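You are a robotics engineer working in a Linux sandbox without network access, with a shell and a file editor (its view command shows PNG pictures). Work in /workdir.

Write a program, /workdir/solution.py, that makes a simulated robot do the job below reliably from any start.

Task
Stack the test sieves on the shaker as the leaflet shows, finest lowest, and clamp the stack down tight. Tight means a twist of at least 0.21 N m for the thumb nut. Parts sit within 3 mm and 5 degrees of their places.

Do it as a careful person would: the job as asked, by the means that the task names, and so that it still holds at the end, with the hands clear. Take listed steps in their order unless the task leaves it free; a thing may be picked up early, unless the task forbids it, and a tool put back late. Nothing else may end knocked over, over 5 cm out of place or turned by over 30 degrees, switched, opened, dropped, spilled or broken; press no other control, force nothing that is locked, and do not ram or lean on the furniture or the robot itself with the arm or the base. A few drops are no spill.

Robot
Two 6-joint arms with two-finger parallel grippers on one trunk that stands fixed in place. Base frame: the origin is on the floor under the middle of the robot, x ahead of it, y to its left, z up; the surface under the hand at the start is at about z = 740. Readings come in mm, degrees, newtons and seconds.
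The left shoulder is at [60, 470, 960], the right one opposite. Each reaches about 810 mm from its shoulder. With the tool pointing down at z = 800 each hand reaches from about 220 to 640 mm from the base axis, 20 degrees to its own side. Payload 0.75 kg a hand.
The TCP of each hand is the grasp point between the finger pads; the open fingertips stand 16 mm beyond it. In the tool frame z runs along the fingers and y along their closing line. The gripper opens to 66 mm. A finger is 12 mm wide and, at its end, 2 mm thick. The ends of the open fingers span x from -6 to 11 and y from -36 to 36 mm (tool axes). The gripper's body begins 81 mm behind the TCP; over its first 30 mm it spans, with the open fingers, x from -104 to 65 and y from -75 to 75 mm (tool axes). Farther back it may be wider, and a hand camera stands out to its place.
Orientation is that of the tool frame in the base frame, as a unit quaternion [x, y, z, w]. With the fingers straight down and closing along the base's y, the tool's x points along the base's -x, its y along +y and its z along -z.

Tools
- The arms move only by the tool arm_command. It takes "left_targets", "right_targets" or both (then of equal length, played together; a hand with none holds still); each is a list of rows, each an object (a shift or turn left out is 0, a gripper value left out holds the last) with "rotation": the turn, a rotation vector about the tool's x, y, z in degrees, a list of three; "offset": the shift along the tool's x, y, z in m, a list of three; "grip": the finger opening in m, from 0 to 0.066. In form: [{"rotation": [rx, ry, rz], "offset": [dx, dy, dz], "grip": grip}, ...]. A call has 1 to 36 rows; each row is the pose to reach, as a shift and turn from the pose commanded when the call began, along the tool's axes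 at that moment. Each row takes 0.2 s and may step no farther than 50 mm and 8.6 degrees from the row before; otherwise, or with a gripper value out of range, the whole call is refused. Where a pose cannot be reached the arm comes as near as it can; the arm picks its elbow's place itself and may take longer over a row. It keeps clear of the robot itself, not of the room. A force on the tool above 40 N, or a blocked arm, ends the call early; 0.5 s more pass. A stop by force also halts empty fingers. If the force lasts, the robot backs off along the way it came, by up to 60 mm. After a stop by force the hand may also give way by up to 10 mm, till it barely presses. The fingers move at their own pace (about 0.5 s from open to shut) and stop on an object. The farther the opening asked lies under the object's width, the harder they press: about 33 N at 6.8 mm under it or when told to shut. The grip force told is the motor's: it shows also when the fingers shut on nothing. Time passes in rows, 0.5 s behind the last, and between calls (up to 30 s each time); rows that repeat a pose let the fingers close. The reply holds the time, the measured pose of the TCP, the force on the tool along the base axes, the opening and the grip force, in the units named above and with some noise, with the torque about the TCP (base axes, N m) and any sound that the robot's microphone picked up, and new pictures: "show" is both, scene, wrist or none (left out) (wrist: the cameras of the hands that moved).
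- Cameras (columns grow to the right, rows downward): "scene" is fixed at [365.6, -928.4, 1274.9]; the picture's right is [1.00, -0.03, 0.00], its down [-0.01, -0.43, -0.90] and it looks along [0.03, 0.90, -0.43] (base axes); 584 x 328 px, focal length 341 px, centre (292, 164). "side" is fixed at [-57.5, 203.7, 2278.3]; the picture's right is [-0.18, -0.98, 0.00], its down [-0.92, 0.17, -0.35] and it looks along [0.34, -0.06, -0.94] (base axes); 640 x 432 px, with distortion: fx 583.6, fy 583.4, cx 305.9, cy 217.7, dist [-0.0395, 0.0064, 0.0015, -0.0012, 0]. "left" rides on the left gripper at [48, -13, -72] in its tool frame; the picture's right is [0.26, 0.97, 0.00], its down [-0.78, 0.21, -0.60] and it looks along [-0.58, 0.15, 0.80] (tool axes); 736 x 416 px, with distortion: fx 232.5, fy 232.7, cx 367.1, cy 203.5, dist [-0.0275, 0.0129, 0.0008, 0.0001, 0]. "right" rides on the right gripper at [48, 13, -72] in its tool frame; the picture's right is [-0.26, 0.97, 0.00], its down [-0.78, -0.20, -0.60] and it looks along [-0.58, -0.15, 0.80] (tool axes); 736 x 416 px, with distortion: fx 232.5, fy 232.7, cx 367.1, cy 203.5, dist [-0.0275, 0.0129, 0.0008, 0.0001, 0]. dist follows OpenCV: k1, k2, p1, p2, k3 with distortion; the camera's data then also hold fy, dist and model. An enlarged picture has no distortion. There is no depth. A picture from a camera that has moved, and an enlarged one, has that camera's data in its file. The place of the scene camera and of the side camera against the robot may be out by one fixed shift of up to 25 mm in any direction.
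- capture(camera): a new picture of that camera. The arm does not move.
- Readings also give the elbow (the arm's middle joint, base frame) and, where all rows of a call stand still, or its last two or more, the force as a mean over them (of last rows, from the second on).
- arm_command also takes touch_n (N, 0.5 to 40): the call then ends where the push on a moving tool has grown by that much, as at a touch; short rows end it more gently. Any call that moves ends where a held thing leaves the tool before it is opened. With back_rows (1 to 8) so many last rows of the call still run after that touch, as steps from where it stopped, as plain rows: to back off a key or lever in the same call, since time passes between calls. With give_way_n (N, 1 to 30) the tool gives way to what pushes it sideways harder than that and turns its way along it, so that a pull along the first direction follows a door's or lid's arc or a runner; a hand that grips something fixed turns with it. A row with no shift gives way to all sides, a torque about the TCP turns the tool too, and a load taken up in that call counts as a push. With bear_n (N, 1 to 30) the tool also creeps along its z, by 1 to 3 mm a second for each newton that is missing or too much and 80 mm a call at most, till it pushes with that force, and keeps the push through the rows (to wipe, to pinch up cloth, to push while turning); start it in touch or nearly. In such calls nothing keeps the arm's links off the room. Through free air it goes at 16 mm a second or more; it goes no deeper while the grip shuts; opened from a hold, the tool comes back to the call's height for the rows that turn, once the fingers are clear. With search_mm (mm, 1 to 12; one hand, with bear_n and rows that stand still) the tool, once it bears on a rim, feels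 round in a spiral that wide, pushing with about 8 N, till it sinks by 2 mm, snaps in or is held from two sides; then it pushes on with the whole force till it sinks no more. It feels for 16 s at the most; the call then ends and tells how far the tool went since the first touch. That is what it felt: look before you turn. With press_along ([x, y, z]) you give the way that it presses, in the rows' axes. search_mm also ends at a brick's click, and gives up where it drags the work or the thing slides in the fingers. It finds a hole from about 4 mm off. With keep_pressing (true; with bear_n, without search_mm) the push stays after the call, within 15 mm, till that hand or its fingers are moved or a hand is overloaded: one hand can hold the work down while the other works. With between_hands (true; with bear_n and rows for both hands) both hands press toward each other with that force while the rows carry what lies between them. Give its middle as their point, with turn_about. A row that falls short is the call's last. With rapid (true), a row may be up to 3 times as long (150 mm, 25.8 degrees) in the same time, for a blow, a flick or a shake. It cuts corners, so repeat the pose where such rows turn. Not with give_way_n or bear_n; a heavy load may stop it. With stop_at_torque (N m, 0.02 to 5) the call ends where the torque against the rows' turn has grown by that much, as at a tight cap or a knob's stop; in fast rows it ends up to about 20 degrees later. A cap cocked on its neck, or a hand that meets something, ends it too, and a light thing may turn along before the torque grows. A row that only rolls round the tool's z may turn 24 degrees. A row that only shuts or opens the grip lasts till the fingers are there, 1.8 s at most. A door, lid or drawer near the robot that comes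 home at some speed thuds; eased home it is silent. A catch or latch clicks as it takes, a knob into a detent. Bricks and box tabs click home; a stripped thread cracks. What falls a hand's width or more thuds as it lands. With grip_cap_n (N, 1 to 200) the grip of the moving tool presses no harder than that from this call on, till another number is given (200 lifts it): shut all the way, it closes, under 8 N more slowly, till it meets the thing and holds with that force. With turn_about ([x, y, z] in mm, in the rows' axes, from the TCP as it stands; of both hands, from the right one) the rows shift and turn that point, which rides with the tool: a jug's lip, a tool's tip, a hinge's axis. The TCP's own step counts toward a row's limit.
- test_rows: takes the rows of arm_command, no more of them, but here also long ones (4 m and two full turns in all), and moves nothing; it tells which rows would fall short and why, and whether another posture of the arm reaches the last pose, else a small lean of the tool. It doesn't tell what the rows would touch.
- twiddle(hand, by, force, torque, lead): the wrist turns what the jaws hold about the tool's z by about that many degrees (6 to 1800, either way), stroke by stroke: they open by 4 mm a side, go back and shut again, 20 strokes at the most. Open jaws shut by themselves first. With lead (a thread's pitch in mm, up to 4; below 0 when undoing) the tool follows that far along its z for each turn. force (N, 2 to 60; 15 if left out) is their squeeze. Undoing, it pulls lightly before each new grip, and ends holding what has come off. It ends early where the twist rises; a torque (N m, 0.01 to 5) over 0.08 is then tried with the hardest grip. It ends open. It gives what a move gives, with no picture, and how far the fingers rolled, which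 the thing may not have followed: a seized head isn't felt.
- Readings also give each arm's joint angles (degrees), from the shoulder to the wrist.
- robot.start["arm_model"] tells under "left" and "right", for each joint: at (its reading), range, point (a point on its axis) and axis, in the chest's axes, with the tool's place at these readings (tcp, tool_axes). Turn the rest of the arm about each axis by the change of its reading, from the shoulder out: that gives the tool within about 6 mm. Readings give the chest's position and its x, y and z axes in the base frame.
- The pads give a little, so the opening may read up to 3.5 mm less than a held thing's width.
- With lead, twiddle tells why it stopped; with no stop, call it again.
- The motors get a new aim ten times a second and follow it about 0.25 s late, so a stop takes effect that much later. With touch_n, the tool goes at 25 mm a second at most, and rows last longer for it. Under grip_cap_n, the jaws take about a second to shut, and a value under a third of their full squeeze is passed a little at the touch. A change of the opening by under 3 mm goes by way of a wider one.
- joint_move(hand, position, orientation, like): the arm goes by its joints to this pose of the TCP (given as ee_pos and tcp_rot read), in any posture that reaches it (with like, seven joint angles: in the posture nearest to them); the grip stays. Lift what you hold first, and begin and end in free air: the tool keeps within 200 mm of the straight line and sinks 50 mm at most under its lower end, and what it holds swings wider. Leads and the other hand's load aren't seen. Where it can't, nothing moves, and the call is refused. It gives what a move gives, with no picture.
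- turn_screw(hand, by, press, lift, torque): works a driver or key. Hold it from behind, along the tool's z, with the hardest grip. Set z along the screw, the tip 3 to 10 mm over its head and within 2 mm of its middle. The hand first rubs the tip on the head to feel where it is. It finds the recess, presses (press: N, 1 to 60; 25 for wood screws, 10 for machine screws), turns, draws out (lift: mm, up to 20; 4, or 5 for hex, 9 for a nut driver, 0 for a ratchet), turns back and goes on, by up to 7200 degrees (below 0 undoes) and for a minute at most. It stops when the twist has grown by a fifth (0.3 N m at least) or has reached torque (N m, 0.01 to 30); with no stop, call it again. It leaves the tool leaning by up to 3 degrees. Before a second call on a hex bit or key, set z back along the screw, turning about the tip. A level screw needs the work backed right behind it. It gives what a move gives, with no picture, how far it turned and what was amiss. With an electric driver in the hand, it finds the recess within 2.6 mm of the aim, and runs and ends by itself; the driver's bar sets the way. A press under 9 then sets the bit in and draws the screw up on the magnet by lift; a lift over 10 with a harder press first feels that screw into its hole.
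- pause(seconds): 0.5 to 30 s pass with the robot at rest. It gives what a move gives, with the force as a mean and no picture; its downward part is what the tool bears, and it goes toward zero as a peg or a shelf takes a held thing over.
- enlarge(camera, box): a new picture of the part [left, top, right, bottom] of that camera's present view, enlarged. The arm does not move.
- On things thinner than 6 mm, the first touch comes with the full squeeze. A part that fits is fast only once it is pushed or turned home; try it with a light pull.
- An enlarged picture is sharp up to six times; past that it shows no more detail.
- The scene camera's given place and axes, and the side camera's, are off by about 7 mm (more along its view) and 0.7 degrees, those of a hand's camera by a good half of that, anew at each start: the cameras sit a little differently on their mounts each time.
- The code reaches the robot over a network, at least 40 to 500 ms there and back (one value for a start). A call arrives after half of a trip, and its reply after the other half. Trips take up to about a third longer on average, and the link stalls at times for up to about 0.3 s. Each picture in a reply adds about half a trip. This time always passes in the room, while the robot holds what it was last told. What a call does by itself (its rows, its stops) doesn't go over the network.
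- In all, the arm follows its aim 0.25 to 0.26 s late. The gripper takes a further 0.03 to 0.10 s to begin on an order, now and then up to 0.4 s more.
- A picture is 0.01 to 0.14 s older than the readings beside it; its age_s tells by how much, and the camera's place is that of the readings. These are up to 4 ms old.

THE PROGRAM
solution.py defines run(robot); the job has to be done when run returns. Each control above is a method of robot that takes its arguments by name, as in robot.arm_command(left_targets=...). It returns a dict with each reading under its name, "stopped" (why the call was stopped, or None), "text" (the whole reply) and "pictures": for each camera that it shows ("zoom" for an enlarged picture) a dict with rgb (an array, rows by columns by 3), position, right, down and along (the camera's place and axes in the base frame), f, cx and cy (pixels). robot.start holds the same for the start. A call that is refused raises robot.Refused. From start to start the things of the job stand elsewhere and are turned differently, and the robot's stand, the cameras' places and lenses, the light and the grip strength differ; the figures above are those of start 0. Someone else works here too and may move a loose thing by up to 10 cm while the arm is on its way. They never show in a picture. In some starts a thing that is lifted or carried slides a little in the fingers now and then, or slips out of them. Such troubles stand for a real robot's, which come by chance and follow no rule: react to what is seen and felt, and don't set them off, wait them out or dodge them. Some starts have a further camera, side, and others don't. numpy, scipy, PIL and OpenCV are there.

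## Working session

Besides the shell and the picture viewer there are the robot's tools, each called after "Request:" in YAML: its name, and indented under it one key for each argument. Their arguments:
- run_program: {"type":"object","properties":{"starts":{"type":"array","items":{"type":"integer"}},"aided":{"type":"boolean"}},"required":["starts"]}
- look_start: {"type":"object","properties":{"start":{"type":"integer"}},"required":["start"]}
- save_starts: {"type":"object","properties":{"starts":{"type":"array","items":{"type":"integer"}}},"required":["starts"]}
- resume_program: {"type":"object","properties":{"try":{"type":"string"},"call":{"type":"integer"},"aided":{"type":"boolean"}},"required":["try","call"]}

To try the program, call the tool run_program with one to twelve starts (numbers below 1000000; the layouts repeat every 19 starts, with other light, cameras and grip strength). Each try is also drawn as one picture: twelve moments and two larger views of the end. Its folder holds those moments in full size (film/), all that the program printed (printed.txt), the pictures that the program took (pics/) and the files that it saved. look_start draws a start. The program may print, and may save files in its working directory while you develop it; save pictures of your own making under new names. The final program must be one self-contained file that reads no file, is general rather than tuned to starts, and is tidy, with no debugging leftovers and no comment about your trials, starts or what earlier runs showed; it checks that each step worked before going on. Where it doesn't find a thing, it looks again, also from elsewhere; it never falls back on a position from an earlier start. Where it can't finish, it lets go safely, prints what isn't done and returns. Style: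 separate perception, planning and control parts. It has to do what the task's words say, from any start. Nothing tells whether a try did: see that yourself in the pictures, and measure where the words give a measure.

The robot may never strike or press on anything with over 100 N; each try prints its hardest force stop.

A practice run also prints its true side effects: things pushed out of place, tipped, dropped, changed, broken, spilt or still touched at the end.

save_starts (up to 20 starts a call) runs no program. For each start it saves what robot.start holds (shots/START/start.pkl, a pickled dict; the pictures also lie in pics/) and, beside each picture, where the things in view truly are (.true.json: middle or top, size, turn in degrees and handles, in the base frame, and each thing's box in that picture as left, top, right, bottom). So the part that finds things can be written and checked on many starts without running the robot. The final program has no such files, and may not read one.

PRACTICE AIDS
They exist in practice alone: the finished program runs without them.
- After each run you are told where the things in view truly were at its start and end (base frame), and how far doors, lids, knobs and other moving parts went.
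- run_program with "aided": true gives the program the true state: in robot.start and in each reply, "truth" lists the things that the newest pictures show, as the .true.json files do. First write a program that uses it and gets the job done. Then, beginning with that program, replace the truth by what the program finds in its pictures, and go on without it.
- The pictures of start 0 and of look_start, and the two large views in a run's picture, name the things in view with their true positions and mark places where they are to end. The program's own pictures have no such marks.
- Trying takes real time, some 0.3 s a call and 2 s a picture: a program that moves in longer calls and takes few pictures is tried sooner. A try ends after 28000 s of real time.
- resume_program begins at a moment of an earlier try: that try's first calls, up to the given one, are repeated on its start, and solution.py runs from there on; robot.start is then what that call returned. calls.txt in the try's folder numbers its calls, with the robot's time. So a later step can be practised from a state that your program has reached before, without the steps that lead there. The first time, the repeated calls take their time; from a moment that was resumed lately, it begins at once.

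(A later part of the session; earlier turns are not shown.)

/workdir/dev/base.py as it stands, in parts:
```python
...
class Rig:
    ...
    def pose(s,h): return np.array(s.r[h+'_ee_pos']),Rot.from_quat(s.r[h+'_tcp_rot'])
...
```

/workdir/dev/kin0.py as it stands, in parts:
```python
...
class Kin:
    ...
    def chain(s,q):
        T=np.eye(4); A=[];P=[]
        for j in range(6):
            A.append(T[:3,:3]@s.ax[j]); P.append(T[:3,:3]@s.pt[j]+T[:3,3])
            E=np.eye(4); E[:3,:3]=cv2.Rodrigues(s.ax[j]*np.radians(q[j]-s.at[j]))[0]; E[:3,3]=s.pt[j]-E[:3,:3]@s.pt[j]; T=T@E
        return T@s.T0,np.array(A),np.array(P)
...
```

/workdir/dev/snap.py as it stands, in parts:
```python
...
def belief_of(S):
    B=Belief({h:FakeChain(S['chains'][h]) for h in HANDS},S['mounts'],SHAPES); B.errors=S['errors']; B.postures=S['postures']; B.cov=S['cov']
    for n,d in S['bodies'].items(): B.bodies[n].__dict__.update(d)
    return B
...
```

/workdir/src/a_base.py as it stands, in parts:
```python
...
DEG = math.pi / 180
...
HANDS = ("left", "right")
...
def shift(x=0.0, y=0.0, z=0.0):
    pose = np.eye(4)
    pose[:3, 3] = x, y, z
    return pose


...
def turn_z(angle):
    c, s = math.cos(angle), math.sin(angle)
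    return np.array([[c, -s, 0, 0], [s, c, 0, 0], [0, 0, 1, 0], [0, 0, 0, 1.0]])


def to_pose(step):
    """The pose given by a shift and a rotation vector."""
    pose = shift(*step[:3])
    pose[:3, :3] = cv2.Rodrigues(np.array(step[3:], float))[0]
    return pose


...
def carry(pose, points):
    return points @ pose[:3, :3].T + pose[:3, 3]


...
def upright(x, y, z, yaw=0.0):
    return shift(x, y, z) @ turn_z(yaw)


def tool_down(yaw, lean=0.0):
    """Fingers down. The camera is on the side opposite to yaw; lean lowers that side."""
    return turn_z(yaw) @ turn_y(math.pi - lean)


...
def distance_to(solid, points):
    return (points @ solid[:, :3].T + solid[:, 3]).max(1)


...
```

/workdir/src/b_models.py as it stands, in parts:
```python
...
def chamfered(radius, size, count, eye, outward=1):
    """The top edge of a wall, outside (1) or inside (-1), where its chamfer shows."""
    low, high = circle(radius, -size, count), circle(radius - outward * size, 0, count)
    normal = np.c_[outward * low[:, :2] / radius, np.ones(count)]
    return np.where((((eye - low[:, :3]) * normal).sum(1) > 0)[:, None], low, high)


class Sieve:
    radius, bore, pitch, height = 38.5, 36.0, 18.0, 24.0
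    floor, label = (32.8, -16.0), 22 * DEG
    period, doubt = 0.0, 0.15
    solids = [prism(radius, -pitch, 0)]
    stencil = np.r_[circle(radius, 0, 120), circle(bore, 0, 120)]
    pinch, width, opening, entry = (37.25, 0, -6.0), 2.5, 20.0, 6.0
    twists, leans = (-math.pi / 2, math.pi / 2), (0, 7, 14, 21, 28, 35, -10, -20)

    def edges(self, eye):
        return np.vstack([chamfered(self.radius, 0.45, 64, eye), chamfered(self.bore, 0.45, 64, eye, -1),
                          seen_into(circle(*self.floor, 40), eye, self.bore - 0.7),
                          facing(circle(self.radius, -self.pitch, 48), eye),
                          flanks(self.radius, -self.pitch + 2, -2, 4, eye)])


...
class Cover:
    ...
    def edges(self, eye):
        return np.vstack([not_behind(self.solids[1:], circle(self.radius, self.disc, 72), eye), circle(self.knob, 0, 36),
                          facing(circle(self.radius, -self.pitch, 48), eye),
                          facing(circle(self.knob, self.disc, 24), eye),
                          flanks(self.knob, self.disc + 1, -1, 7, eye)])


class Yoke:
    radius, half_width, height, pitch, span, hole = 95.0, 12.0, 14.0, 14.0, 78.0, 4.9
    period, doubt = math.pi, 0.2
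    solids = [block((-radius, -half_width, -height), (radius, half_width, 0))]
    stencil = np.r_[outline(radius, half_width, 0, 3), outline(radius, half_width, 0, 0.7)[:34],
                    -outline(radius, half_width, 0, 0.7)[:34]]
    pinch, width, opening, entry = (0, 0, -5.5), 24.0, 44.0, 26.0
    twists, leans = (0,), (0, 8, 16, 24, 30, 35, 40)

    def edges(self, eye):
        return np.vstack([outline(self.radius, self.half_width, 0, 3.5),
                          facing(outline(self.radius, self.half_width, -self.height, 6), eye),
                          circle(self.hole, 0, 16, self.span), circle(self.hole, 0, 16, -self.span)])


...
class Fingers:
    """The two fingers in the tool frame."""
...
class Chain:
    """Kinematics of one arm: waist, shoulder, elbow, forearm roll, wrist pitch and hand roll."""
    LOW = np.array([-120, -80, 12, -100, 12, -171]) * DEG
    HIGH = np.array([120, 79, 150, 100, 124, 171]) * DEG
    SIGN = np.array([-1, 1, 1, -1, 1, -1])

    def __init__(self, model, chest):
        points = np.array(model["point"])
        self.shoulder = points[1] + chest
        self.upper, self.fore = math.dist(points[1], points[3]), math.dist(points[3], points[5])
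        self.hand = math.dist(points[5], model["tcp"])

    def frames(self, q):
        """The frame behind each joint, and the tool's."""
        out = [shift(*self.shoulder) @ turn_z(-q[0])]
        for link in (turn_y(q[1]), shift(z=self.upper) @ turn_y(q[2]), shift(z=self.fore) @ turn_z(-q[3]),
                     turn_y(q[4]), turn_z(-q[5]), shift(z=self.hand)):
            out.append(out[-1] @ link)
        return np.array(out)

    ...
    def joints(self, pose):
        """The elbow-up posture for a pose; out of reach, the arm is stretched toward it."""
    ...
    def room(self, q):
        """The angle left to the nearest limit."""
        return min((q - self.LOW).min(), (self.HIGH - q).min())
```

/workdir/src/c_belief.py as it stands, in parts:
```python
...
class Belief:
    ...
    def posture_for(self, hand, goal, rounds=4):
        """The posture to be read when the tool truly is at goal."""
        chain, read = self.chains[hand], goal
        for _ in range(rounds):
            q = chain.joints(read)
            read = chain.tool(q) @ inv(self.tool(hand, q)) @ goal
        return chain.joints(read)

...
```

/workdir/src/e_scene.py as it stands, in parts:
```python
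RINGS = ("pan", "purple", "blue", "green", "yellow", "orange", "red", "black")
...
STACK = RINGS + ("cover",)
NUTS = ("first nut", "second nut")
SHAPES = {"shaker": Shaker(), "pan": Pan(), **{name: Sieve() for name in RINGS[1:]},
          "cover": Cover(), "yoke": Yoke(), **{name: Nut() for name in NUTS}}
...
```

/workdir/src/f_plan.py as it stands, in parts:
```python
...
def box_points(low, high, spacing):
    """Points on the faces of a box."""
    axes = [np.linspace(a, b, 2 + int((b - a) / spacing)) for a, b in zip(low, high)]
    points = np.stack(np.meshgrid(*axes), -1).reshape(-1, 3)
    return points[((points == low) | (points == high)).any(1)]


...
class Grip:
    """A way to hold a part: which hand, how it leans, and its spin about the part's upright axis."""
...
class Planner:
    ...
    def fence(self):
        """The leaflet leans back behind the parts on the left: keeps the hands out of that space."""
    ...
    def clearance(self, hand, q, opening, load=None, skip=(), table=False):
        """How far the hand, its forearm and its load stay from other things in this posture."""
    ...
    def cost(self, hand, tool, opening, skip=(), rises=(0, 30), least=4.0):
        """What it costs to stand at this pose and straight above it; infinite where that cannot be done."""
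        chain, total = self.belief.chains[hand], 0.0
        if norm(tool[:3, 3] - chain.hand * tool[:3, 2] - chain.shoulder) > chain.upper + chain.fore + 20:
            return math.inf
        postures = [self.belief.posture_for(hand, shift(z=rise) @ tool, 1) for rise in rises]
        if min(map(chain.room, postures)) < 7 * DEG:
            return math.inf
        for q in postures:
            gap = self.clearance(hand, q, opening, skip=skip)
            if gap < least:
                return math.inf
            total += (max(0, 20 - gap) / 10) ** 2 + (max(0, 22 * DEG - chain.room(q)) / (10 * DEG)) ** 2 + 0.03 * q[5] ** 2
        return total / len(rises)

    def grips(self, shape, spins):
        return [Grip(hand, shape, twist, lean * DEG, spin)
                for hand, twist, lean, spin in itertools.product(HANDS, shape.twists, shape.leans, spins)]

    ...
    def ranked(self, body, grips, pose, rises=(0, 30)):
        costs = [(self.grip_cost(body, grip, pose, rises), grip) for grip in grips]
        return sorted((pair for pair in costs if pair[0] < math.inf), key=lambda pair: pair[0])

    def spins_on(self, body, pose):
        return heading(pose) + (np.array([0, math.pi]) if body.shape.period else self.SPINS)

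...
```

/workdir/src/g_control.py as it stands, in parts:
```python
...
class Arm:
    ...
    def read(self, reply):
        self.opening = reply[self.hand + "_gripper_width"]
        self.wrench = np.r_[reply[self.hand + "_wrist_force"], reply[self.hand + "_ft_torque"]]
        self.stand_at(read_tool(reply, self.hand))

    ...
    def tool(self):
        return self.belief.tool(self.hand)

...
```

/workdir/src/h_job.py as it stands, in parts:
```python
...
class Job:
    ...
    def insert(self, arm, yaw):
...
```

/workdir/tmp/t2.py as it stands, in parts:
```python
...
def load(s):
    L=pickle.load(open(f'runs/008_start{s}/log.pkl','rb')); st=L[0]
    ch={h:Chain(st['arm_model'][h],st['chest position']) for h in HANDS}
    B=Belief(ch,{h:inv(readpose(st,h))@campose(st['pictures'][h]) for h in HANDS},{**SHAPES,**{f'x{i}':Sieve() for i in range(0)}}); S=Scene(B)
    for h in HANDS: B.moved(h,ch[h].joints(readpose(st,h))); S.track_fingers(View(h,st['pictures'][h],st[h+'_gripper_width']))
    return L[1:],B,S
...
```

```bash
cd /workdir && cat dev/spy.py dev/build.py dev/snap.py dev/ov.py dev/x3.py; ls runs; ls runs/013_start1 | head -30; cat tmp/truth1.json | head -c 2500
```

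```text
# ---- development harness
import pickle, time, traceback, os, sys
np.set_printoptions(precision=2, suppress=True, linewidth=200)
LOG = open('log.txt', 'w'); G = dict(calls=0, view=None, n=0, job=None, t=0.0, truth=None, moves=[])
def log(*a): print('[%d %.0fs]' % (G['calls'], G['t']), *a, file=LOG, flush=True)
def sixs(T): s = to_step(T); return np.r_[s[:3], s[3:] / DEG]
class Spy:
    def __init__(self, robot): self.r = robot; self.start = robot.start; self.Refused = robot.Refused
    def __getattr__(self, name):
        f = getattr(self.r, name)
        def call(**k):
            r = f(**k); G['calls'] += 1; G['t'] = r.get('time', G['t']); G['last'] = r
            if r.get('truth'): G['truth'] = r['truth']
            if name not in ('capture', 'enlarge'):
                G['moves'].append((G['calls'], name, k, {a: b for a, b in r.items() if a not in ('pictures', 'truth')}))
                extra = [l for l in r['text'].splitlines() if not l.startswith(('time', 'left_', 'right_', 'chest', 'left joints allow', 'right joints allow'))]
                if r.get('stopped') or extra: log('   REPLY', name, r.get('stopped'), extra)
            return r
        return call
def state(job):
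    B = job.belief
    return dict(errors={h: B.errors[h].copy() for h in HANDS}, postures=dict(B.postures), cov=B.cov.copy(), mounts=B.mounts,
                chains={h: dict(B.chains[h].__dict__) for h in HANDS},
                bodies={n: {k: v for k, v in b.__dict__.items() if k != 'shape'} for n, b in B.bodies.items()},
                arms={h: {k: (v.name if k == 'load' and v else v) for k, v in a.__dict__.items() if k not in ('robot', 'belief', 'chain')} for h, a in job.arms.items()},
                job={k: v for k, v in job.__dict__.items() if isinstance(v, (set, dict, list, int, float)) and k not in ('bodies', 'arms')}, calls=G['calls'])
def flush_view():
    v = G['view']
    if v is None: return
    im = np.ascontiguousarray(((v.rgb[:, :, ::-1] / 255.) ** .7 * 255).astype(np.uint8))
    for P, col in v.marks:
        for u in v.project(P):
            if abs(u).max() < 1e4: x, y = int(round(u[0])), int(round(u[1])); cv2.rectangle(im, (x, y), (x + 1, y), col, -1)
    cv2.putText(im, str(v.n), (4, 16), 0, .6, (0, 255, 255), 2)
    cv2.imwrite('o%03d.jpg' % v.n, im); G['view'] = None
def hook(cls, name):
    def deco(f):
        old = getattr(cls, name); setattr(cls, name, lambda self, *a, **k: f(old, self, *a, **k))
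    return deco
@hook(Eyes, 'picture')
def _(old, self, hand, box=None):
    flush_view(); v = old(self, hand, box); G['n'] += 1; v.n = G['n']; v.marks = []; G['view'] = v
    pickle.dump(dict(hand=hand, png=cv2.imencode('.png', v.rgb)[1], f=v.focal, c=v.centre, dist=v.dist, opening=v.opening, state=state(G['job']), truth=G['truth']), open('s%03d.pkl' % v.n, 'wb'))
    log('  look', v.n, hand, None if box is None else np.round(box)); return v
@hook(Scene, 'match')
def _(old, self, view, body, within=None):
    m = old(self, view, body, within); G['m'] = m; return m
@hook(Scene, 'track')
def _(old, self, view, body, *a, **k):
    ok = old(self, view, body, *a, **k); m = G['m']; sh = m.share
    log('    track', body.name, 'OK' if ok else 'FAIL', 'sup %.2f sh %.2f sc %.2f' % (m.support, sh, m.score), sixs(inv(m.expected) @ m.pose))
    if hasattr(view, 'marks') and np.isfinite(m.score): view.marks.append((carry(m.pose, m._visible(m.pose)[:, :3]), (0, 255, 0) if ok else (0, 0, 255)))
    return ok
@hook(Scene, 'adopt')
def _(old, self, view, name, pose, m):
    old(self, view, name, pose, m); log('    adopt', name, self.bodies[name].pose[:3, 3], 'sc %.2f' % m.score)
    if hasattr(view, 'marks'): view.marks.append((carry(m.pose, m._visible(m.pose)[:, :3]), (255, 255, 0)))
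D6 = np.array([1, 1, 1, DEG, DEG, DEG])
@hook(Arm, 'dock')
def _(old, self, goal, spot, angle):
    m0 = self.miss(goal, spot); old(self, goal, spot, angle); log('  dock', m0 / D6, '->', self.miss(goal, spot) / D6)
@hook(Planner, 'move')
def _(old, self, body, *a):
    t = time.process_time(); m = old(self, body, *a); g = m.grip
    log('MOVE', body.name, 'label' if body.label_known else '', g.hand, 'twist %.0f lean %.0f spin %.0f turn %.0f cost %.1f' % (g.twist / DEG, g.lean / DEG, g.spin / DEG, wrap(m.turn) / DEG, m.cost), None if m.spot is None else m.spot[:2, 3], '%.1fs' % (time.process_time() - t)); return m
@hook(Arm, 'sink')
def _(old, self, depth, *a, **k):
    spot = np.array([3, 0, 9.]) if self.load is None else carry(self.load.pose, np.array([0, 0, -self.load.shape.height])); goal = shift(z=-depth) @ self.tool()
    old(self, depth, *a, **k); log('  sink %.1f' % depth, self.miss(goal, spot) / D6, 'F', self.wrench, 'w', self.opening)
@hook(Job, 'release')
def _(old, self, arm, rest, spread):
    body = arm.load; log(' release', body.name, sixs(inv(rest) @ self.belief.place(body))); ok = old(self, arm, rest, spread); log(' rests', ok, sixs(inv(rest) @ body.pose)); return ok
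for _n in ('pick', 'insert', 'set_down', 'inspect', 'survey', 'park', 'stack'):
    def _h(old, self, *a, _n=_n, **k):
        if _n == 'stack': pickle.dump(state(self), open('mark_%s.pkl' % a[0].name.replace(' ', '_'), 'wb'))
        if _n not in ('survey', 'inspect'): log(' ' + _n, *[getattr(x, 'name', getattr(x, 'hand', x if isinstance(x, str) else '')) for x in a])
        return old(self, *a, **k)
    hook(Job, _n)(_h)
@hook(Job, '__init__')
def _(old, self, robot):
    G['job'] = self; old(self, robot)
def restore(job, S):
    B = job.belief; B.errors = S['errors']; B.postures = S['postures']; B.cov = S['cov']; B.mounts = S['mounts']
    for n, d in S['bodies'].items(): B.bodies[n].__dict__.update(d)
    for h, d in S['arms'].items():
        job.arms[h].__dict__.update(d); job.arms[h].load = B.bodies[d['load']] if d['load'] else None
    job.__dict__.update(S['job']); G['calls'] = S['calls']
    if job.shaker.pose is not None: job.planner.fence()
def resumed(robot, folder, mark):
    robot.start = pickle.load(open(folder + '/start.pkl', 'rb')); job = Job(robot); restore(job, pickle.load(open('%s/mark_%s.pkl' % (folder, mark), 'rb'))); return job
_run = run; main = _run
def run(robot):
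    spy = Spy(robot); t = time.process_time()
    try: main(spy)
    except Exception: log(traceback.format_exc()); print(traceback.format_exc()[-600:])
    finally:
        flush_view(); pickle.dump(G['moves'], open('moves.pkl', 'wb')); pickle.dump(spy.start, open('start.pkl', 'wb')); log('END cpu %.0f' % (time.process_time() - t))
        if G['job']: pickle.dump(state(G['job']), open('mark_end.pkl', 'wb'))
"""build.py [extra.py]: joins the modules, and a development tail, into solution.py"""
import sys,glob
s=''.join(open(f).read() for f in sorted(glob.glob('/workdir/src/*.py'))).rstrip()+'\n'
for f in sys.argv[1:]: s+='\n\n'+open('/workdir/dev/'+f).read()
open('/workdir/solution.py','w').write(s); compile(s,'s','exec'); print(len(s.splitlines()),'lines')
"""loads a saved look"""
from lib import *
class FakeChain(Chain):
    def __init__(s,d): s.__dict__.update(d)
def belief_of(S):
    B=Belief({h:FakeChain(S['chains'][h]) for h in HANDS},S['mounts'],SHAPES); B.errors=S['errors']; B.postures=S['postures']; B.cov=S['cov']
    for n,d in S['bodies'].items(): B.bodies[n].__dict__.update(d)
    return B
def snap(f,n):
    d=pickle.load(open(f'/workdir/runs/{f}/s{n:03d}.pkl','rb')); B=belief_of(d['state'])
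    v=View(d['hand'],dict(rgb=cv2.imdecode(d['png'],1),f=d['f'][0],fy=d['f'][1],cx=d['c'][0]+.5,cy=d['c'][1]+.5,dist=d['dist']),d['opening'])
    return v,B,d
def sixs(T): s=to_step(T); return np.r_[s[:3],s[3:]/DEG]
"""ov.py folder n n n: sheet of overlays -> tmp/a.png"""
import sys,cv2,numpy as np
f=sys.argv[1]; L=[cv2.imread(f'/workdir/runs/{f}/o{int(n):03d}.jpg') for n in sys.argv[2:]]
L=[cv2.resize(i,(736,416)) for i in L]
if len(L)%2 and len(L)>1: L.append(L[0]*0)
cv2.imwrite('/workdir/tmp/a.png',np.vstack([np.hstack(L[i:i+2]) for i in range(0,len(L),2)]))
def main(robot):
    job=Job(robot); arm=job.arms['left']; arm.reset_aim(); out=[]; rng=np.random.default_rng(0)
    arm.follow([arm.chain.joints(shift(520,300,1050)@tool_down(0,15*DEG))])
    arm.follow([arm.chain.joints(shift(555,300,900)@tool_down(0))])
    def rec(tag): out.append((tag,arm.aim.copy(),{k:v for k,v in G['last'].items() if k!='pictures'}))
    T0=arm.chain.tool(arm.aim); a0=arm.aim.copy()
    def away(d):
        return arm.chain.tool(a0+np.array([d[0],d[1],d[2],0,-d[1]-d[2],0])*DEG)[:3,3]-T0[:3,3]
    for tag,w,n in (('all1',away((.7,-2.5,-1.5)),1),('all3',away((.7,-2.5,-1.5)),3),('all8',away((.7,-2.5,-1.5)),8),('elb1',away((.7,0,-1.8)),1),('elb4',away((.7,0,-1.8)),4),('up2',np.array([2,5,15.]),2),('in2',away((.7,-2.6,3)),2)):
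        print(tag,w)
        for i in range(14):
            T=shift(*rng.uniform(-2,2,3))@T0
            arm.play([arm.chain.joints(shift(*(w*k))@T) for k in [1,1]+list(np.linspace(1,0,n+1)[1:])]); rec(tag)
    for i in range(30):
        T=shift(*rng.uniform(-2,2,3))@to_pose(np.r_[T0[:3,3],rng.uniform(-1,1,3)*DEG])@shift(*-T0[:3,3])@T0; w=away((.7,-2.5,-1.5))
        A=shift(*w)@T@to_pose([0,0,0,0,2*DEG,0])
        arm.play([arm.chain.joints(x) for x in (A,A,blend(A,T,.5),T)]); rec('rot')
    pickle.dump(out,open('x3.pkl','wb'))
002_start0
003_start0
004_start0
005_start0
005_start16
006_start0
007_start0
008_start19
008_start20
008_start21
008_start22
008_start23
008_start24
008_start25
008_start26
008_start27
008_start28
009_start0
010_start0
011_start0
012_start0
013_start1
013_start2
013_start3
calls.txt
film
film.png
log.txt
mark_black.pkl
mark_blue.pkl
mark_end.pkl
mark_green.pkl
mark_orange.pkl
mark_pan.pkl
mark_purple.pkl
mark_red.pkl
mark_yellow.pkl
moves.pkl
o001.jpg
o002.jpg
o003.jpg
o004.jpg
o005.jpg
o006.jpg
o007.jpg
o008.jpg
o009.jpg
o010.jpg
o011.jpg
o012.jpg
o013.jpg
o014.jpg
o015.jpg
o016.jpg
[{"name": "catch pan", "centre": [561.0, 424.0, 752.0], "size": [77.0, 77.0, 24.0], "yaw": -82.0, "tilt": 0, "foot_top_z": [740.0, 764.0], "box": [219, 131, 245, 153]}, {"name": "test sieve", "centre": [433.0, -159.0, 752.0], "size": [77.0, 77.0, 24.0], "yaw": -3.0, "tilt": 0, "foot_top_z": [740.0, 764.0]}, {"name": "test sieve", "centre": [402.0, 238.0, 752.0], "size": [77.0, 77.0, 24.0], "yaw": -73.0, "tilt": 0, "foot_top_z": [740.0, 764.0], "box": [219, 188, 248, 213]}, {"name": "test sieve", "centre": [536.0, -298.0, 752.0], "size": [77.0, 77.0, 24.0], "yaw": -116.0, "tilt": 0, "foot_top_z": [740.0, 764.0], "box": [404, 267, 437, 297]}, {"name": "test sieve",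 "centre": [589.0, 242.0, 752.0], "size": [77.0, 77.0, 24.0], "yaw": 178.0, "tilt": 0, "foot_top_z": [740.0, 764.0]}, {"name": "test sieve", "centre": [331.0, -304.0, 752.0], "size": [77.0, 77.0, 24.0], "yaw": -87.0, "tilt": 0, "foot_top_z": [740.0, 764.0], "box": [363, 320, 386, 354]}, {"name": "test sieve", "centre": [419.0, 382.0, 752.0], "size": [77.0, 77.0, 24.0], "yaw": 171.0, "tilt": 0, "foot_top_z": [740.0, 764.0], "box": [191, 160, 218, 183]}, {"name": "test sieve", "centre": [639.0, -103.0, 752.0], "size": [77.0, 77.0, 24.0], "yaw": 55.0, "tilt": 0, "foot_top_z": [740.0, 764.0], "box": [370, 205, 399, 231]}, {"name": "sieve cover", "centre": [459.0, 537.0, 753.0], "size": [77.0, 77.0, 27.0], "yaw": 42.0, "tilt": 0, "foot_top_z": [740.0, 767.0], "box": [170, 134, 195, 152]}, {"name": "clamp yoke", "centre": [464.0, -491.0, 747.0], "size": [190.0, 24.0, 14.0], "yaw": -19.0, "tilt": 0, "foot_top_z": [740.0, 754.0], "box": [433, 328, 507, 374]}, {"name": "thumb nut", "centre": [372.0, -10.0, 749.0], "size": [32.0, 32.0, 18.0], "yaw": -112.0, "tilt": 0, "foot_top_z": [740.0, 758.0], "box": [284, 250, 296, 263]}, {"name": "thumb nut", "centre": [348.0, 107.0, 749.0], "size": [32.0, 32.0, 18.0], "yaw": -180.0, "tilt": 0, "foot_top_z": [740.0, 758.0], "box": [246, 231, 258, 243]}]
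```

View /workdir/start0/pics/000_scene.png

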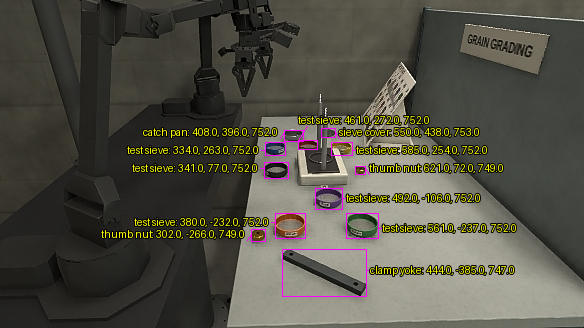

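```bash
cd /workdir && cat dev/lib.py && cat > tmp/p2.py <<'EOF'
import sys; sys.path.insert(0,'/workdir/dev')
from snap import *
for f,name in (('013_start1','black'),('013_start3','green')):
    S=pickle.load(open(f'/workdir/runs/{f}/mark_end.pkl','rb')); B=belief_of(S); P=Planner(B); P.fence()
    b=B.bodies[name]; print(name,b.pose[:3,3],B.bodies['shaker'].pose[:3,3],B.chains['right'].__dict__)
    ch=B.chains['right']
    for lean in (0,14,21,28,35,45,55):
        best=[]
        for tw in (-90,90):
            for sp in range(0,360,15):
                g=Grip('right',b.shape,tw*DEG,lean*DEG,sp*DEG); T=g.tool(b.pose)
                d=norm(T[:3,3]-ch.hand*T[:3,2]-ch.shoulder)-ch.upper-ch.fore
                q=B.posture_for('right',T,1)
                best.append((round(ch.room(q)/DEG,1),round(d),tw,sp,round(P.clearance('right',q,20,skip=(b,)),1),np.round(q/DEG)))
        best.sort(key=lambda x:(-x[0],x[1])); print(lean,best[0])
EOF
OMP_NUM_THREADS=1 python tmp/p2.py; python - <<'EOF'
import pickle
s=pickle.load(open('/workdir/runs/013_start1/start.pkl','rb'))
print(s['arm_model']['right']['range'], s['arm_model']['right']['at'])
EOF
```

```text
"""loads the source modules into one namespace for offline work"""
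import glob,pickle,json,sys
def source(upto='z'):
    return ''.join(open(f).read() for f in sorted(glob.glob('/workdir/src/*.py')) if f.split('/')[-1][0]<=upto)
exec(compile(source(),'src','exec'),globals())
np.set_printoptions(precision=2,suppress=True,linewidth=200)
def campose(p):
    T=np.eye(4); T[:3,:3]=Rotation.from_matrix(np.c_[p['right'],p['down'],p['along']]).as_matrix(); T[:3,3]=p['position']; return T
def readpose(r,h):
    T=np.eye(4); T[:3,:3]=Rotation.from_quat(r[h+'_tcp_rot']).as_matrix(); T[:3,3]=r[h+'_ee_pos']; return T
def truth(s):
    T={}
    for f in glob.glob(f'/workdir/shots/{s%19}/pics/*.true.json'):
        for t in json.load(open(f))['things']: T[(t['name'],tuple(t['centre']))]=t
    return list(T.values())
def overlay(view,items,sc=1,gamma=.7):
    im=cv2.resize(((view.rgb[:,:,::-1]/255.)**gamma*255).astype(np.uint8),None,fx=sc,fy=sc,interpolation=cv2.INTER_CUBIC)
    for P,col in items:
        for u in (view.project(P)+.5)*sc-.5:
            if abs(u).max()<1e4:
                x,y=int(round(u[0])),int(round(u[1]))
                if sc>1: cv2.circle(im,(x,y),1,col,-1)
                else: cv2.rectangle(im,(x,y),(x+1,y),col,-1)
    return im
def sheet(L,n,name='/workdir/tmp/a.png'):
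    h=max(i.shape[0] for i in L); w=max(i.shape[1] for i in L)
    L=[cv2.copyMakeBorder(i,0,h-i.shape[0],0,w-i.shape[1],0) for i in L]
    while len(L)%n: L.append(L[0]*0)
    cv2.imwrite(name,np.vstack([np.hstack(L[i:i+n]) for i in range(0,len(L),n)]))
black [ 641.8  -100.76  763.96] [490.92  41.88 785.5 ] {'shoulder': array([  59.9, -470. ,  960. ]), 'upper': 305.86403842230294, 'fore': 300.09068629332694, 'hand': 199.7453128361214}
0 (np.float64(-12.0), 46, -90, 210, np.float64(21.4), array([-32.,  89.,   0.,   0.,  92.,  83.]))
14 (np.float64(-12.0), 23, -90, 165, np.float64(20.8), array([-32.,  90.,   0., -10.,  81.,  40.]))
21 (np.float64(-12.0), 2, -90, 150, np.float64(11.8), array([-32.,  90.,   0., -10.,  72.,  25.]))
28 (np.float64(1.5), -18, -90, 150, np.float64(12.6), array([-31.,  78.,  28., -17.,  52.,  32.]))
35 (np.float64(6.6), -39, 90, 285, 30.0, array([-32.,  72.,  41.,  18.,  35., -33.]))
45 (np.float64(9.0), -59, -90, 150, np.float64(15.6), array([-29.,  70.,  51., -51.,  29.,  67.]))
55 (np.float64(9.3), -76, -90, 150, np.float64(15.7), array([-27.,  70.,  58., -86.,  28., 102.]))
green [ 706.56 -169.05  763.92] [497.41  44.69 785.5 ] {'shoulder': array([  60.2, -470. ,  960. ]), 'upper': 305.8815783926845, 'fore': 299.94764543166525, 'hand': 199.7456883139158}
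0 (np.float64(-12.0), 70, -90, 210, np.float64(22.8), array([-26.,  90.,   0.,   3.,  93.,  98.]))
14 (np.float64(-12.0), 47, -90, 150, np.float64(17.5), array([-26.,  90.,   0.,  -5.,  81.,  38.]))
21 (np.float64(-12.0), 26, 90, 270, 30.0, array([-25.,  91.,   0.,  12.,  73., -23.]))
28 (np.float64(-12.6), 37, -90, 180, np.float64(26.4), array([-19.,  92.,   0., -24.,  83.,  76.]))
35 (np.float64(-1.3), -15, -90, 135, np.float64(22.8), array([-25.,  80.,  26., -14.,  45.,  33.]))
45 (np.float64(4.5), -40, 90, 285, 30.0, array([-24.,  75.,  42.,  21.,  23., -21.]))
55 (np.float64(5.9), -58, -90, 135, np.float64(13.7), array([-23.,  73.,  51., -77.,  21.,  95.]))
[[-175.0, 175.0], [-104.0, 70.0], [0.0, 0.0], [2.0, 178.0], [-175.0, 175.0], [-105.0, 126.0], [-175.0, 175.0]] [60.4, 15.5, 0.0, 68.74, 0.03, 96.97, 60.22]
```

```bash
cd /workdir && python - <<'EOF'
import json,math
for s in range(19):
    T=json.load(open(f'tmp/truth{s}.json'))
    d=sorted([(round(min(math.dist(t['centre'][:2],(60,470)),math.dist(t['centre'][:2],(60,-470)))),t['name'].split()[-1],[round(c) for c in t['centre'][:2]]) for t in T],reverse=True)
    print(s,len(T),d[:4])
EOF
```

```text
0 12 [(688, 'nut', [621, 72]), (568, 'sieve', [585, 254]), (565, 'sieve', [492, -106]), (553, 'sieve', [561, -237])]
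1 12 [(686, 'sieve', [639, -103]), (576, 'sieve', [589, 242]), (556, 'nut', [372, -10]), (506, 'sieve', [536, -298])]
2 12 [(618, 'sieve', [463, -1]), (604, 'sieve', [556, -125]), (559, 'cover', [578, 681]), (548, 'sieve', [345, 2])]
3 12 [(703, 'sieve', [698, -174]), (614, 'sieve', [607, 190]), (564, 'sieve', [536, -167]), (535, 'yoke', [588, -385])]
4 12 [(666, 'sieve', [636, -135]), (574, 'sieve', [586, 241]), (527, 'pan', [573, 351]), (524, 'nut', [482, -159])]
5 12 [(714, 'sieve', [603, -6]), (571, 'nut', [604, 296]), (553, 'yoke', [545, -204]), (534, 'cover', [574, 613])]
6 12 [(698, 'nut', [602, 30]), (675, 'sieve', [629, -107]), (572, 'sieve', [584, -241]), (569, 'pan', [578, 234])]
7 12 [(682, 'sieve', [617, -76]), (623, 'sieve', [622, -201]), (562, 'sieve', [586, 271]), (543, 'nut', [419, -62])]
8 12 [(593, 'sieve', [564, -158]), (557, 'sieve', [584, -280]), (514, 'nut', [362, -54]), (506, 'cover', [561, 401])]
9 12 [(659, 'sieve', [597, -88]), (609, 'sieve', [630, -256]), (535, 'nut', [340, 14]), (515, 'sieve', [412, -94])]
10 12 [(665, 'sieve', [703, -299]), (657, 'sieve', [607, -106]), (589, 'sieve', [450, -28]), (587, 'pan', [644, 410])]
11 12 [(717, 'nut', [644, 54]), (601, 'nut', [545, -115]), (594, 'sieve', [591, -203]), (559, 'sieve', [567, 234])]
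12 12 [(674, 'nut', [594, 59]), (672, 'sieve', [666, -180]), (600, 'sieve', [536, -105]), (500, 'sieve', [485, 206])]
13 12 [(725, 'sieve', [720, -169]), (623, 'sieve', [626, 210]), (591, 'sieve', [626, -301]), (520, 'nut', [362, -47])]
14 12 [(729, 'sieve', [678, 84]), (675, 'sieve', [614, -85]), (593, 'sieve', [444, -18]), (562, 'cover', [596, 640])]
15 12 [(718, 'sieve', [644, -52]), (638, 'sieve', [666, 270]), (557, 'sieve', [391, 22]), (541, 'sieve', [458, -104])]
16 12 [(675, 'sieve', [654, -149]), (545, 'yoke', [595, -366]), (534, 'nut', [333, 11]), (530, 'pan', [526, 218])]
17 12 [(732, 'sieve', [667, -60]), (722, 'nut', [666, 78]), (622, 'sieve', [616, -191]), (571, 'pan', [628, 411])]
18 12 [(629, 'sieve', [638, -221]), (610, 'sieve', [629, 249]), (588, 'nut', [420, 5]), (571, 'sieve', [517, -128])]
```

```bash
cd /workdir && cat tmp/p1.py; ls shots | tr '\n' ' '; python - <<'EOF'
import json,glob
for f in glob.glob('/workdir/shots/1/pics/*.true.json')[:1]:
    d=json.load(open(f)); print(d.keys()); print({k:v for k,v in d.items() if k!='things'})
EOF
```

```text
import sys; sys.path.insert(0,'tmp')
from t2 import *
for s in map(int,sys.argv[1:]):
    L,B,S=load(s)
    class J(Job):
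        def __init__(s): pass
    j=J(); j.belief=B; j.bodies=B.bodies; j.scene=S; j.shaker=B.bodies['shaker']; P=j.planner=Planner(B)
    for i in (2,1,4,3,7,6):
        v=view(B,L[i]); S.sweep(v); j.read_labels(v)
    P.fence(); print('start',s,j.shaker.pose[:2,3],heading(j.shaker.pose)/DEG)
    for n in STACK+('yoke',):
        b=B.bodies[n]
        if b.pose is None: b.pose=j.seat(b); continue
        t=time.time(); seat=j.seat(b,90*DEG if n=='yoke' else 0)
        E=P.ranked(b,P.grips(b.shape,P.spins_on(b,seat)),seat,(0,b.shape.entry+16)); t1=time.time()-t
        for k in range(4):
            t=time.time()
            try: m=P.move(b,seat,E)
            except Trouble as e: print(n,e); break
            g=m.grip
            print(n,'L' if b.label_known else ' ',b.pose[:2,3].round(),len(E),'%.1f'%E[0][0],g.hand,'twist %.0f lean %.0f spin %.0f turn %.0f cost %.1f' % (g.twist / DEG, g.lean / DEG, g.spin / DEG, wrap(m.turn) / DEG, m.cost), None if m.spot is None else m.spot[:2, 3].round(),'%.1fs %.1fs'%(t1,time.time()-t))
            if m.spot is None: break
            b.pose=m.spot@turn_z(heading(b.pose)+m.turn)
        b.pose=seat; b.placed=True
0 1 10 11 12 13 14 15 16 17 18 2 3 4 5 6 7 8 9 dict_keys(['time_s', 'things'])
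{'time_s': 0.0}
```

```bash
cd /workdir && python - <<'EOF'
import re
p='src/b_models.py'; s=open(p).read()
s=s.replace("HIGH = np.array([120, 79, 150, 100, 124, 171]) * DEG","HIGH = np.array([120, 81, 150, 120, 124, 171]) * DEG").replace("LOW = np.array([-120, -80, 12, -100, 12, -171]) * DEG","LOW = np.array([-120, -80, 12, -120, 8, -171]) * DEG")
open(p,'w').write(s)
EOF
cat > tmp/p3.py <<'EOF'
import sys; sys.path.insert(0,'/workdir/dev')
from snap import *
names=list(STACK)+['yoke']+list(NUTS)
def truth_belief(s):
    S=pickle.load(open('/workdir/runs/013_start1/mark_pan.pkl','rb')); B=belief_of(S)
    for h in HANDS: B.errors[h]*=0
    T=json.load(open(f'/workdir/tmp/truth{s}.json'))
    for n,t in zip(names,T):
        B.bodies[n].pose=upright(*t['centre'][:2],740+SHAPES[n].height,(t['yaw']+(90 if n in RINGS else 0))*DEG); B.bodies[n].label_known=n in RINGS[1:]
    return B
if __name__=='__main__':
  print(glob.glob('/workdir/tmp/*shak*'))
EOF
python tmp/p3.py; ls tmp | tr '\n' ' '; ls shots/1 shots/1/pics; cat runs/013_start1/calls.txt | head -5; ls runs/013_start1 | grep -v -E '^(o|s)[0-9]'
```

```text
['/workdir/tmp/shakers.pkl']
M.pkl X.pkl a.png b.png c1.py c2.py cal0.pkl cal16.pkl camerr.py dims.py f1.py f2.py g1.py g2.py g3.py g4.py g5.py grid.py j1.py j2.py j3.py j4.py j5.py j6.py lay.py m1.py m_scene0.png m_scene1.png m_scene2.png m_side0.png m_side1.png m_side2.png mont.py o0 o1 o16 o2 p1.py p2.py p3.py q.py rows19.pkl rows24.pkl shakers.pkl showlog.py t1.py t2.py t3.py t4.py t5.py t6.py t7.py truth0.json truth1.json truth10.json truth11.json truth12.json truth13.json truth14.json truth15.json truth16.json truth17.json truth18.json truth2.json truth3.json truth4.json truth5.json truth6.json truth7.json truth8.json truth9.json shots/1:
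pics
start.pkl

shots/1/pics:
000_left.json
000_left.png
000_left.true.json
000_right.json
000_right.png
000_right.true.json
000_scene.json
000_scene.png
000_scene.true.json
000_side.json
000_side.png
000_side.true.json
1 1.2 s joint_move
2 4.9 s arm_command
3 6.0 s joint_move
4 8.2 s arm_command
5 8.6 s enlarge
calls.txt
film
film.png
log.txt
mark_black.pkl
mark_blue.pkl
mark_end.pkl
mark_green.pkl
mark_orange.pkl
mark_pan.pkl
mark_purple.pkl
mark_red.pkl
mark_yellow.pkl
moves.pkl
pics
printed.txt
solution.py
start.pkl
```

```bash
cd /workdir && python - <<'EOF'
import pickle,numpy as np
np.set_printoptions(precision=1,suppress=True)
S=pickle.load(open('tmp/shakers.pkl','rb')); print(type(S)); 
for k,v in (S.items() if isinstance(S,dict) else enumerate(S)): print(k,v)
EOF
```

```text
<class 'dict'>
0 [489.9  89.9  -2.5  -0. ]
1 [489.5  39.1  -3.9   0.1]
2 [498.3 176.4   2.6   0.4]
3 [490.1  39.5  -5.    0.1]
4 [490.2  39.2  -4.2   0.2]
5 [489.5 138.1  -3.2   0.4]
6 [490.2  39.3  -4.2   0.3]
7 [488.6  87.2  -2.1   0. ]
8 [490.2  41.   -5.1   0.3]
9 [489.6  89.3  -4.   -0.2]
10 [589.6 140.4  -2.    0.3]
11 [489.9  39.5  -3.9   0. ]
12 [489.3  38.5  -1.9  -0.1]
13 [539.4  39.   -3.2   0.1]
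14 [539.1 187.9  -3.4  -0.1]
15 [539.5  90.5  -3.6   0.1]
16 [488.9  37.5  -2.4  -0.1]
17 [540.1  88.5  -3.   -0.5]
18 [540.1  41.4  -3.2   0.1]
```

```bash
cd /workdir && python - <<'EOF'
p='src/b_models.py'; s=open(p).read()
s=s.replace("(0, 7, 14, 21, 28, 35, -10, -20)","(0, 7, 14, 21, 28, 35, 42, 48, -10, -20)").replace("(0,), (0, 8, 16, 24, 30, 35, 40)\n\n    def edges(self, eye):\n        return np.vstack([chamfered(self.radius - 0.4","(0,), (0, 8, 16, 24, 30, 35, 42, 48)\n\n    def edges(self, eye):\n        return np.vstack([chamfered(self.radius - 0.4")
open(p,'w').write(s)
p='src/f_plan.py'; s=open(p).read()
s=s.replace("if min(map(chain.room, postures)) < 7 * DEG:","if min(map(chain.room, postures)) < 3.5 * DEG:")
open(p,'w').write(s)
EOF
cat > tmp/p3.py <<'EOF'
import sys,time; sys.path.insert(0,'/workdir/dev')
from snap import *
names=list(STACK)+['yoke']+list(NUTS)
def truth_belief(s):
    S=pickle.load(open('/workdir/runs/013_start1/mark_pan.pkl','rb')); B=belief_of(S)
    for h in HANDS: B.errors[h]*=0
    T=json.load(open(f'/workdir/tmp/truth{s}.json')); sh=pickle.load(open('/workdir/tmp/shakers.pkl','rb'))[s]
    B.bodies['shaker'].pose=upright(round((sh[0]-40)/50)*50+40,round((sh[1]-40)/50)*50+40,785.5)
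    for n,t in zip(names,T):
        B.bodies[n].pose=upright(*t['centre'][:2],740+SHAPES[n].height,(t['yaw']+(90 if n in RINGS else 0))*DEG); B.bodies[n].label_known=n in RINGS[1:]
    return B
if __name__=='__main__':
  for s in range(19):
    B=truth_belief(s); P=Planner(B); P.fence()
    for n in names:
        b=B.bodies[n]; d=min(norm(b.pose[:2,3]-c.shoulder[:2]) for c in B.chains.values())
        if d>640:
            R=P.ranked(b,P.grips(b.shape,P.spins_on(b,b.pose)),b.pose)
            print(s,n,b.pose[:2,3],round(d),len(R),[(round(c,1),g.hand,round(g.lean/DEG),round(g.spin/DEG)) for c,g in R[:2]])
        if n in RINGS: b.pose=b.pose@shift(z=-500)
EOF
OMP_NUM_THREADS=1 python tmp/p3.py
```

```text
0 first nut [621.  72.] 688 0 []
1 black [ 639. -103.] 686 24 [(np.float64(2.5), 'right', 35, 280), (np.float64(2.5), 'right', 42, 280)]
3 green [ 698. -174.] 703 18 [(np.float64(3.3), 'right', 42, 274), (np.float64(3.4), 'right', 42, -71)]
4 black [ 636. -135.] 666 49 [(np.float64(1.7), 'right', 35, 142), (np.float64(1.7), 'right', 35, 277)]
5 black [603.  -6.] 714 7 [(np.float64(4.1), 'right', 48, -69), (np.float64(4.1), 'right', 42, -69)]
6 black [ 629. -107.] 675 30 [(np.float64(2.0), 'right', 35, -72), (np.float64(2.1), 'right', 35, -87)]
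6 first nut [602.  30.] 698 0 []
7 black [617. -76.] 682 31 [(np.float64(2.3), 'right', 35, -74), (np.float64(2.4), 'right', 35, 151)]
9 black [597. -88.] 659 61 [(np.float64(1.5), 'right', 28, 141), (np.float64(1.5), 'right', 35, 141)]
10 green [ 703. -299.] 665 52 [(np.float64(1.7), 'right', 35, 126), (np.float64(1.7), 'right', 35, -99)]
10 black [ 607. -106.] 657 64 [(np.float64(1.4), 'right', 28, 143), (np.float64(1.4), 'right', 28, 278)]
11 first nut [644.  54.] 717 0 []
12 green [ 666. -180.] 672 42 [(np.float64(1.8), 'right', 35, 134), (np.float64(1.9), 'right', 35, 284)]
12 first nut [594.  59.] 674 0 []
13 black [ 720. -169.] 725 2 [(np.float64(4.8), 'right', 48, 127), (np.float64(4.9), 'right', 48, 277)]
14 green [614. -85.] 675 36 [(np.float64(1.9), 'right', 35, 144), (np.float64(2.0), 'right', 35, 294)]
14 black [678.  84.] 729 0 []
15 black [644. -52.] 718 4 [(np.float64(4.3), 'right', 48, 293), (np.float64(4.4), 'right', 42, 293)]
16 black [ 654. -149.] 675 39 [(np.float64(2.0), 'right', 35, 140), (np.float64(2.0), 'right', 35, -85)]
17 black [667. -60.] 733 0 []
17 second nut [666.  78.] 722 0 []
```

```bash
cd /workdir && cat > tmp/p4.py <<'EOF'
import sys,time; sys.path.insert(0,'/workdir/tmp')
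from p3 import *
from scipy.optimize import minimize
rng=np.random.default_rng(0)
def parts(opening):
    P={'rail':box_points((-30, -75, -105), (30, 75, -81), 9),'bracket':box_points((-104, -22, -150), (-30, 22, -108), 9),'cam':box_points((40, -25, -92), (66, 25, -68), 9),'body':box_points((-38, -45, -215), (38, 45, -105), 16)}
    F=[]
    for rise, side in itertools.product(np.arange(12, 95, 6.0), (-1, 1)):
        y = sorted(side * (opening / 2 + np.array([0, Fingers.thickness + 0.47 * rise])))
        F.append(box_points((max(-30, Fingers.far - 0.38 * rise), y[0], Fingers.tip - rise),(min(30, Fingers.near + 0.33 * rise), y[1], Fingers.tip - rise), 9))
    P['fing']=np.vstack(F); return P
def gaps(B,hand,T,P):
    ch=B.chains[hand]; q=ch.joints(T); fr=ch.frames(q); sh=B.bodies['shaker']
    d=norm(T[:3,3]-ch.hand*T[:3,2]-ch.shoulder)-ch.upper-ch.fore
    out={'limit':min((81-q[1]/DEG)*3,-d)}
    fore=np.linspace(fr[2,:3,3],fr[3,:3,3],24); side=33*fr[2,:3,1]
    pts={k:carry(T,v) for k,v in P.items()}; pts['fore']=np.vstack([fore+k*side-(0,0,z) for k in (-1,-.5,0,.5,1) for z in (0,30)])
    for k,v in pts.items():
        L=carry(inv(sh.pose),v); out[k]=min(min(distance_to(s,L).min() for s in sh.shape.solids),v[:,2].min()-740)
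    return out,q
if __name__=='__main__':
  for s,n in ((0,NUTS[0]),(6,NUTS[0]),(11,NUTS[0]),(12,NUTS[0]),(17,NUTS[1]),(14,'black'),(17,'black')):
    B=truth_belief(s); b=B.bodies[n]; nut=n in NUTS; P=parts(42 if nut else 4)
    for hand in HANDS:
      for maxside in (0,25,90):
        def T_of(x):
            side=np.clip(x[2],-maxside,maxside)*DEG
            R=turn_z(x[0]*DEG)@to_pose([0,0,0,side,0,0])@tool_down(0,x[1]*DEG)
            p=b.pose[:3,3]+(0,0,-5)
            if not nut:
                a=x[0]*DEG+np.pi/2*np.sign(x[3]) if maxside<90 else x[3]*DEG
                p=p+np.array([np.cos(a),np.sin(a),0])*(37 if maxside<90 else 31)
            return shift(*p)@R@shift(-Fingers.middle,0,5-Fingers.tip)
        f=lambda x:-min(gaps(B,hand,T_of(x),P)[0].values())
        if norm(b.pose[:2,3]-B.chains[hand].shoulder[:2])>790: continue
        X=np.c_[rng.uniform(-180,180,500),rng.uniform(-55,55,500),rng.uniform(-55,55,500),rng.uniform(-180,180,500)]
        X=X[np.argsort([f(x) for x in X])[:6]]
        r=min((minimize(f,x,method='Nelder-Mead',options=dict(maxfev=200,initial_simplex=x+np.r_[np.zeros((1,4)),8*np.eye(4)])) for x in X),key=lambda r:r.fun)
        g,q=gaps(B,hand,T_of(r.x),P); r.x[2]=np.clip(r.x[2],-maxside,maxside)
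        print(s,n[-5:],hand,maxside,'best %.1f'%-r.fun,r.x.round(),{k:round(v) for k,v in g.items() if v<-r.fun+3},(q/DEG).round())
EOF
OMP_NUM_THREADS=1 python tmp/p4.py
```

```text
0 t nut left 0 best 2.7 [169. -31.   0. -43.] {'limit': 3, 'fing': 3, 'fore': 3} [  40.   80.   26.  -19.   48. -142.]
0 t nut left 25 best 2.8 [-184.  -21.   25.  148.] {'rail': 3, 'fing': 4, 'fore': 3} [  32.   77.   33.   16.   41. -156.]
0 t nut left 90 best 2.7 [162. -29.   8. -84.] {'body': 3, 'fore': 3} [  36.   77.   33.   -3.   41. -158.]
0 t nut right 0 best -40.0 [-136.  -40.    0.  194.] {'limit': -40} [ -44.   94.    0.   -0.   46. -180.]
0 t nut right 25 best -40.0 [ 48.  41.  -3. 133.] {'limit': -40} [-44.  94.   0.  -0.  44.   5.]
0 t nut right 90 best -40.0 [ 97.  24. -34. -31.] {'limit': -40} [-44.  94.   0.  -1.  45.  61.]
6 t nut left 0 best -6.4 [-16.  34.   0. 182.] {'limit': -6, 'fing': -6} [ 43.  83.  20. -21.  48.  38.]
6 t nut left 25 best -0.2 [-20.  29. -13. -48.] {'limit': 1, 'cam': 0, 'body': 0, 'fing': 0, 'fore': 0} [39. 81. 24.  2. 44. 21.]
6 t nut left 90 best 0.5 [-10.  22. -27. -18.] {'limit': 1, 'rail': 1, 'cam': 1, 'body': 3, 'fing': 1, 'fore': 1} [35. 81. 25. 19. 43. 20.]
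6 t nut right 0 best -16.6 [-137.  -41.    0.  169.] {'limit': -17, 'fing': -17} [ -43.   87.   17.   -0.   35. -180.]
6 t nut right 25 best -12.0 [-164.  -36.  -25.   23.] {'limit': -12, 'bracket': -12, 'fing': -12} [-42.  85.  21.  -5.  31. 148.]
6 t nut right 90 best -8.8 [-137.  -49.  -25.  -47.] {'limit': -9, 'bracket': -9, 'fing': -9} [ -37.   84.   29.  -53.   26. -145.]
11 t nut left 0 best 0.4 [131. -40.   0. 155.] {'limit': 0, 'bracket': 2, 'fing': 0} [ 32.  81.  28.  19.  34. 151.]
11 t nut left 25 best 1.6 [133. -43.   7. -64.] {'limit': 2, 'bracket': 2, 'fing': 2} [ 31.  80.  31.  31.  32. 145.]
11 t nut left 90 best 0.9 [-176.  -28.   28. -169.] {'limit': 2, 'rail': 1, 'bracket': 1, 'body': 3, 'fing': 1, 'fore': 1} [  35.   80.   28.    3.   33. -135.]
11 t nut right 0 best -40.9 [42. 43.  0. -2.] {'limit': -41} [-42.  95.   0.  -0.  42.   0.]
11 t nut right 25 best -40.9 [-130.  -41.    7.  -55.] {'limit': -41} [ -42.   95.    0.    0.   44. -169.]
11 t nut right 90 best -40.9 [ -95.  -28.   32. -140.] {'limit': -41} [ -42.   95.    0.    1.   44. -129.]
12 t nut left 0 best -4.1 [180. -29.   0.  37.] {'limit': -4, 'fing': -4} [  44.   82.   20.  -23.   58. -127.]
12 t nut left 25 best 1.6 [154. -19.  25. 180.] {'limit': 2, 'bracket': 2, 'fing': 2} [ 31.  80.  25.  27.  55. 177.]
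12 t nut left 90 best 3.8 [ -17.   18.  -26. -109.] {'limit': 4, 'fing': 4} [32. 80. 26. 25. 52.  7.]
12 t nut right 0 best -20.7 [-134.  -50.    0.  140.] {'bracket': -21, 'fing': -21} [ -44.   86.   22.   -2.   21. -177.]
12 t nut right 25 best -20.8 [ 49.  53.   4. 164.] {'cam': -21, 'fing': -21} [-43.  86.  23. -23.  20.  23.]
12 t nut right 90 best -19.8 [-132.  -51.   -8. -130.] {'limit': -17, 'bracket': -20, 'fing': -20} [ -42.   87.   22.  -24.   23. -160.]
17 d nut left 0 best -6.9 [ 151.  -37.    0. -113.] {'limit': -7, 'fing': -7, 'fore': -6} [  34.   83.   22.   -5.   38. -172.]
17 d nut left 25 best -4.0 [170. -35.  16.  86.] {'limit': -4, 'bracket': -4, 'body': -3, 'fing': -4, 'fore': -2} [  33.   82.   24.   -2.   35. -150.]
17 d nut left 90 best -3.3 [169. -34.  18. -30.] {'limit': -3, 'rail': -1, 'bracket': -3, 'body': -1, 'fing': -3, 'fore': -3} [  33.   82.   25.    3.   35. -154.]
14 black left 0 best -1.3 [ 163.  -39.    0. -167.] {'limit': -1, 'bracket': -1, 'body': -1} [  32.   81.   25.  -16.   36. -156.]
14 black left 25 best 6.3 [-185.  -33.   18. -115.] {'limit': 6, 'rail': 7, 'bracket': 6, 'fing': 6} [  29.   79.   30.    1.   34. -151.]
14 black left 90 best 3.7 [172. -27.  16. 126.] {'limit': 4, 'bracket': 6, 'body': 4, 'fing': 4} [  30.   80.   25.    6.   44. -157.]
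17 black right 0 best 10.8 [-133.  -50.    0. -143.] {'limit': 11, 'bracket': 11, 'fing': 12} [ -34.   77.   40.  -38.   16. -135.]
17 black right 25 best 15.5 [-103.  -33.   25. -101.] {'limit': 15, 'fing': 15} [ -34.   76.   38.  -15.   27. -118.]
17 black right 90 best 18.7 [ 34.  40.  -0. 211.] {'limit': 19, 'fing': 19} [-34.  75.  39.   1.  27.  -1.]
```

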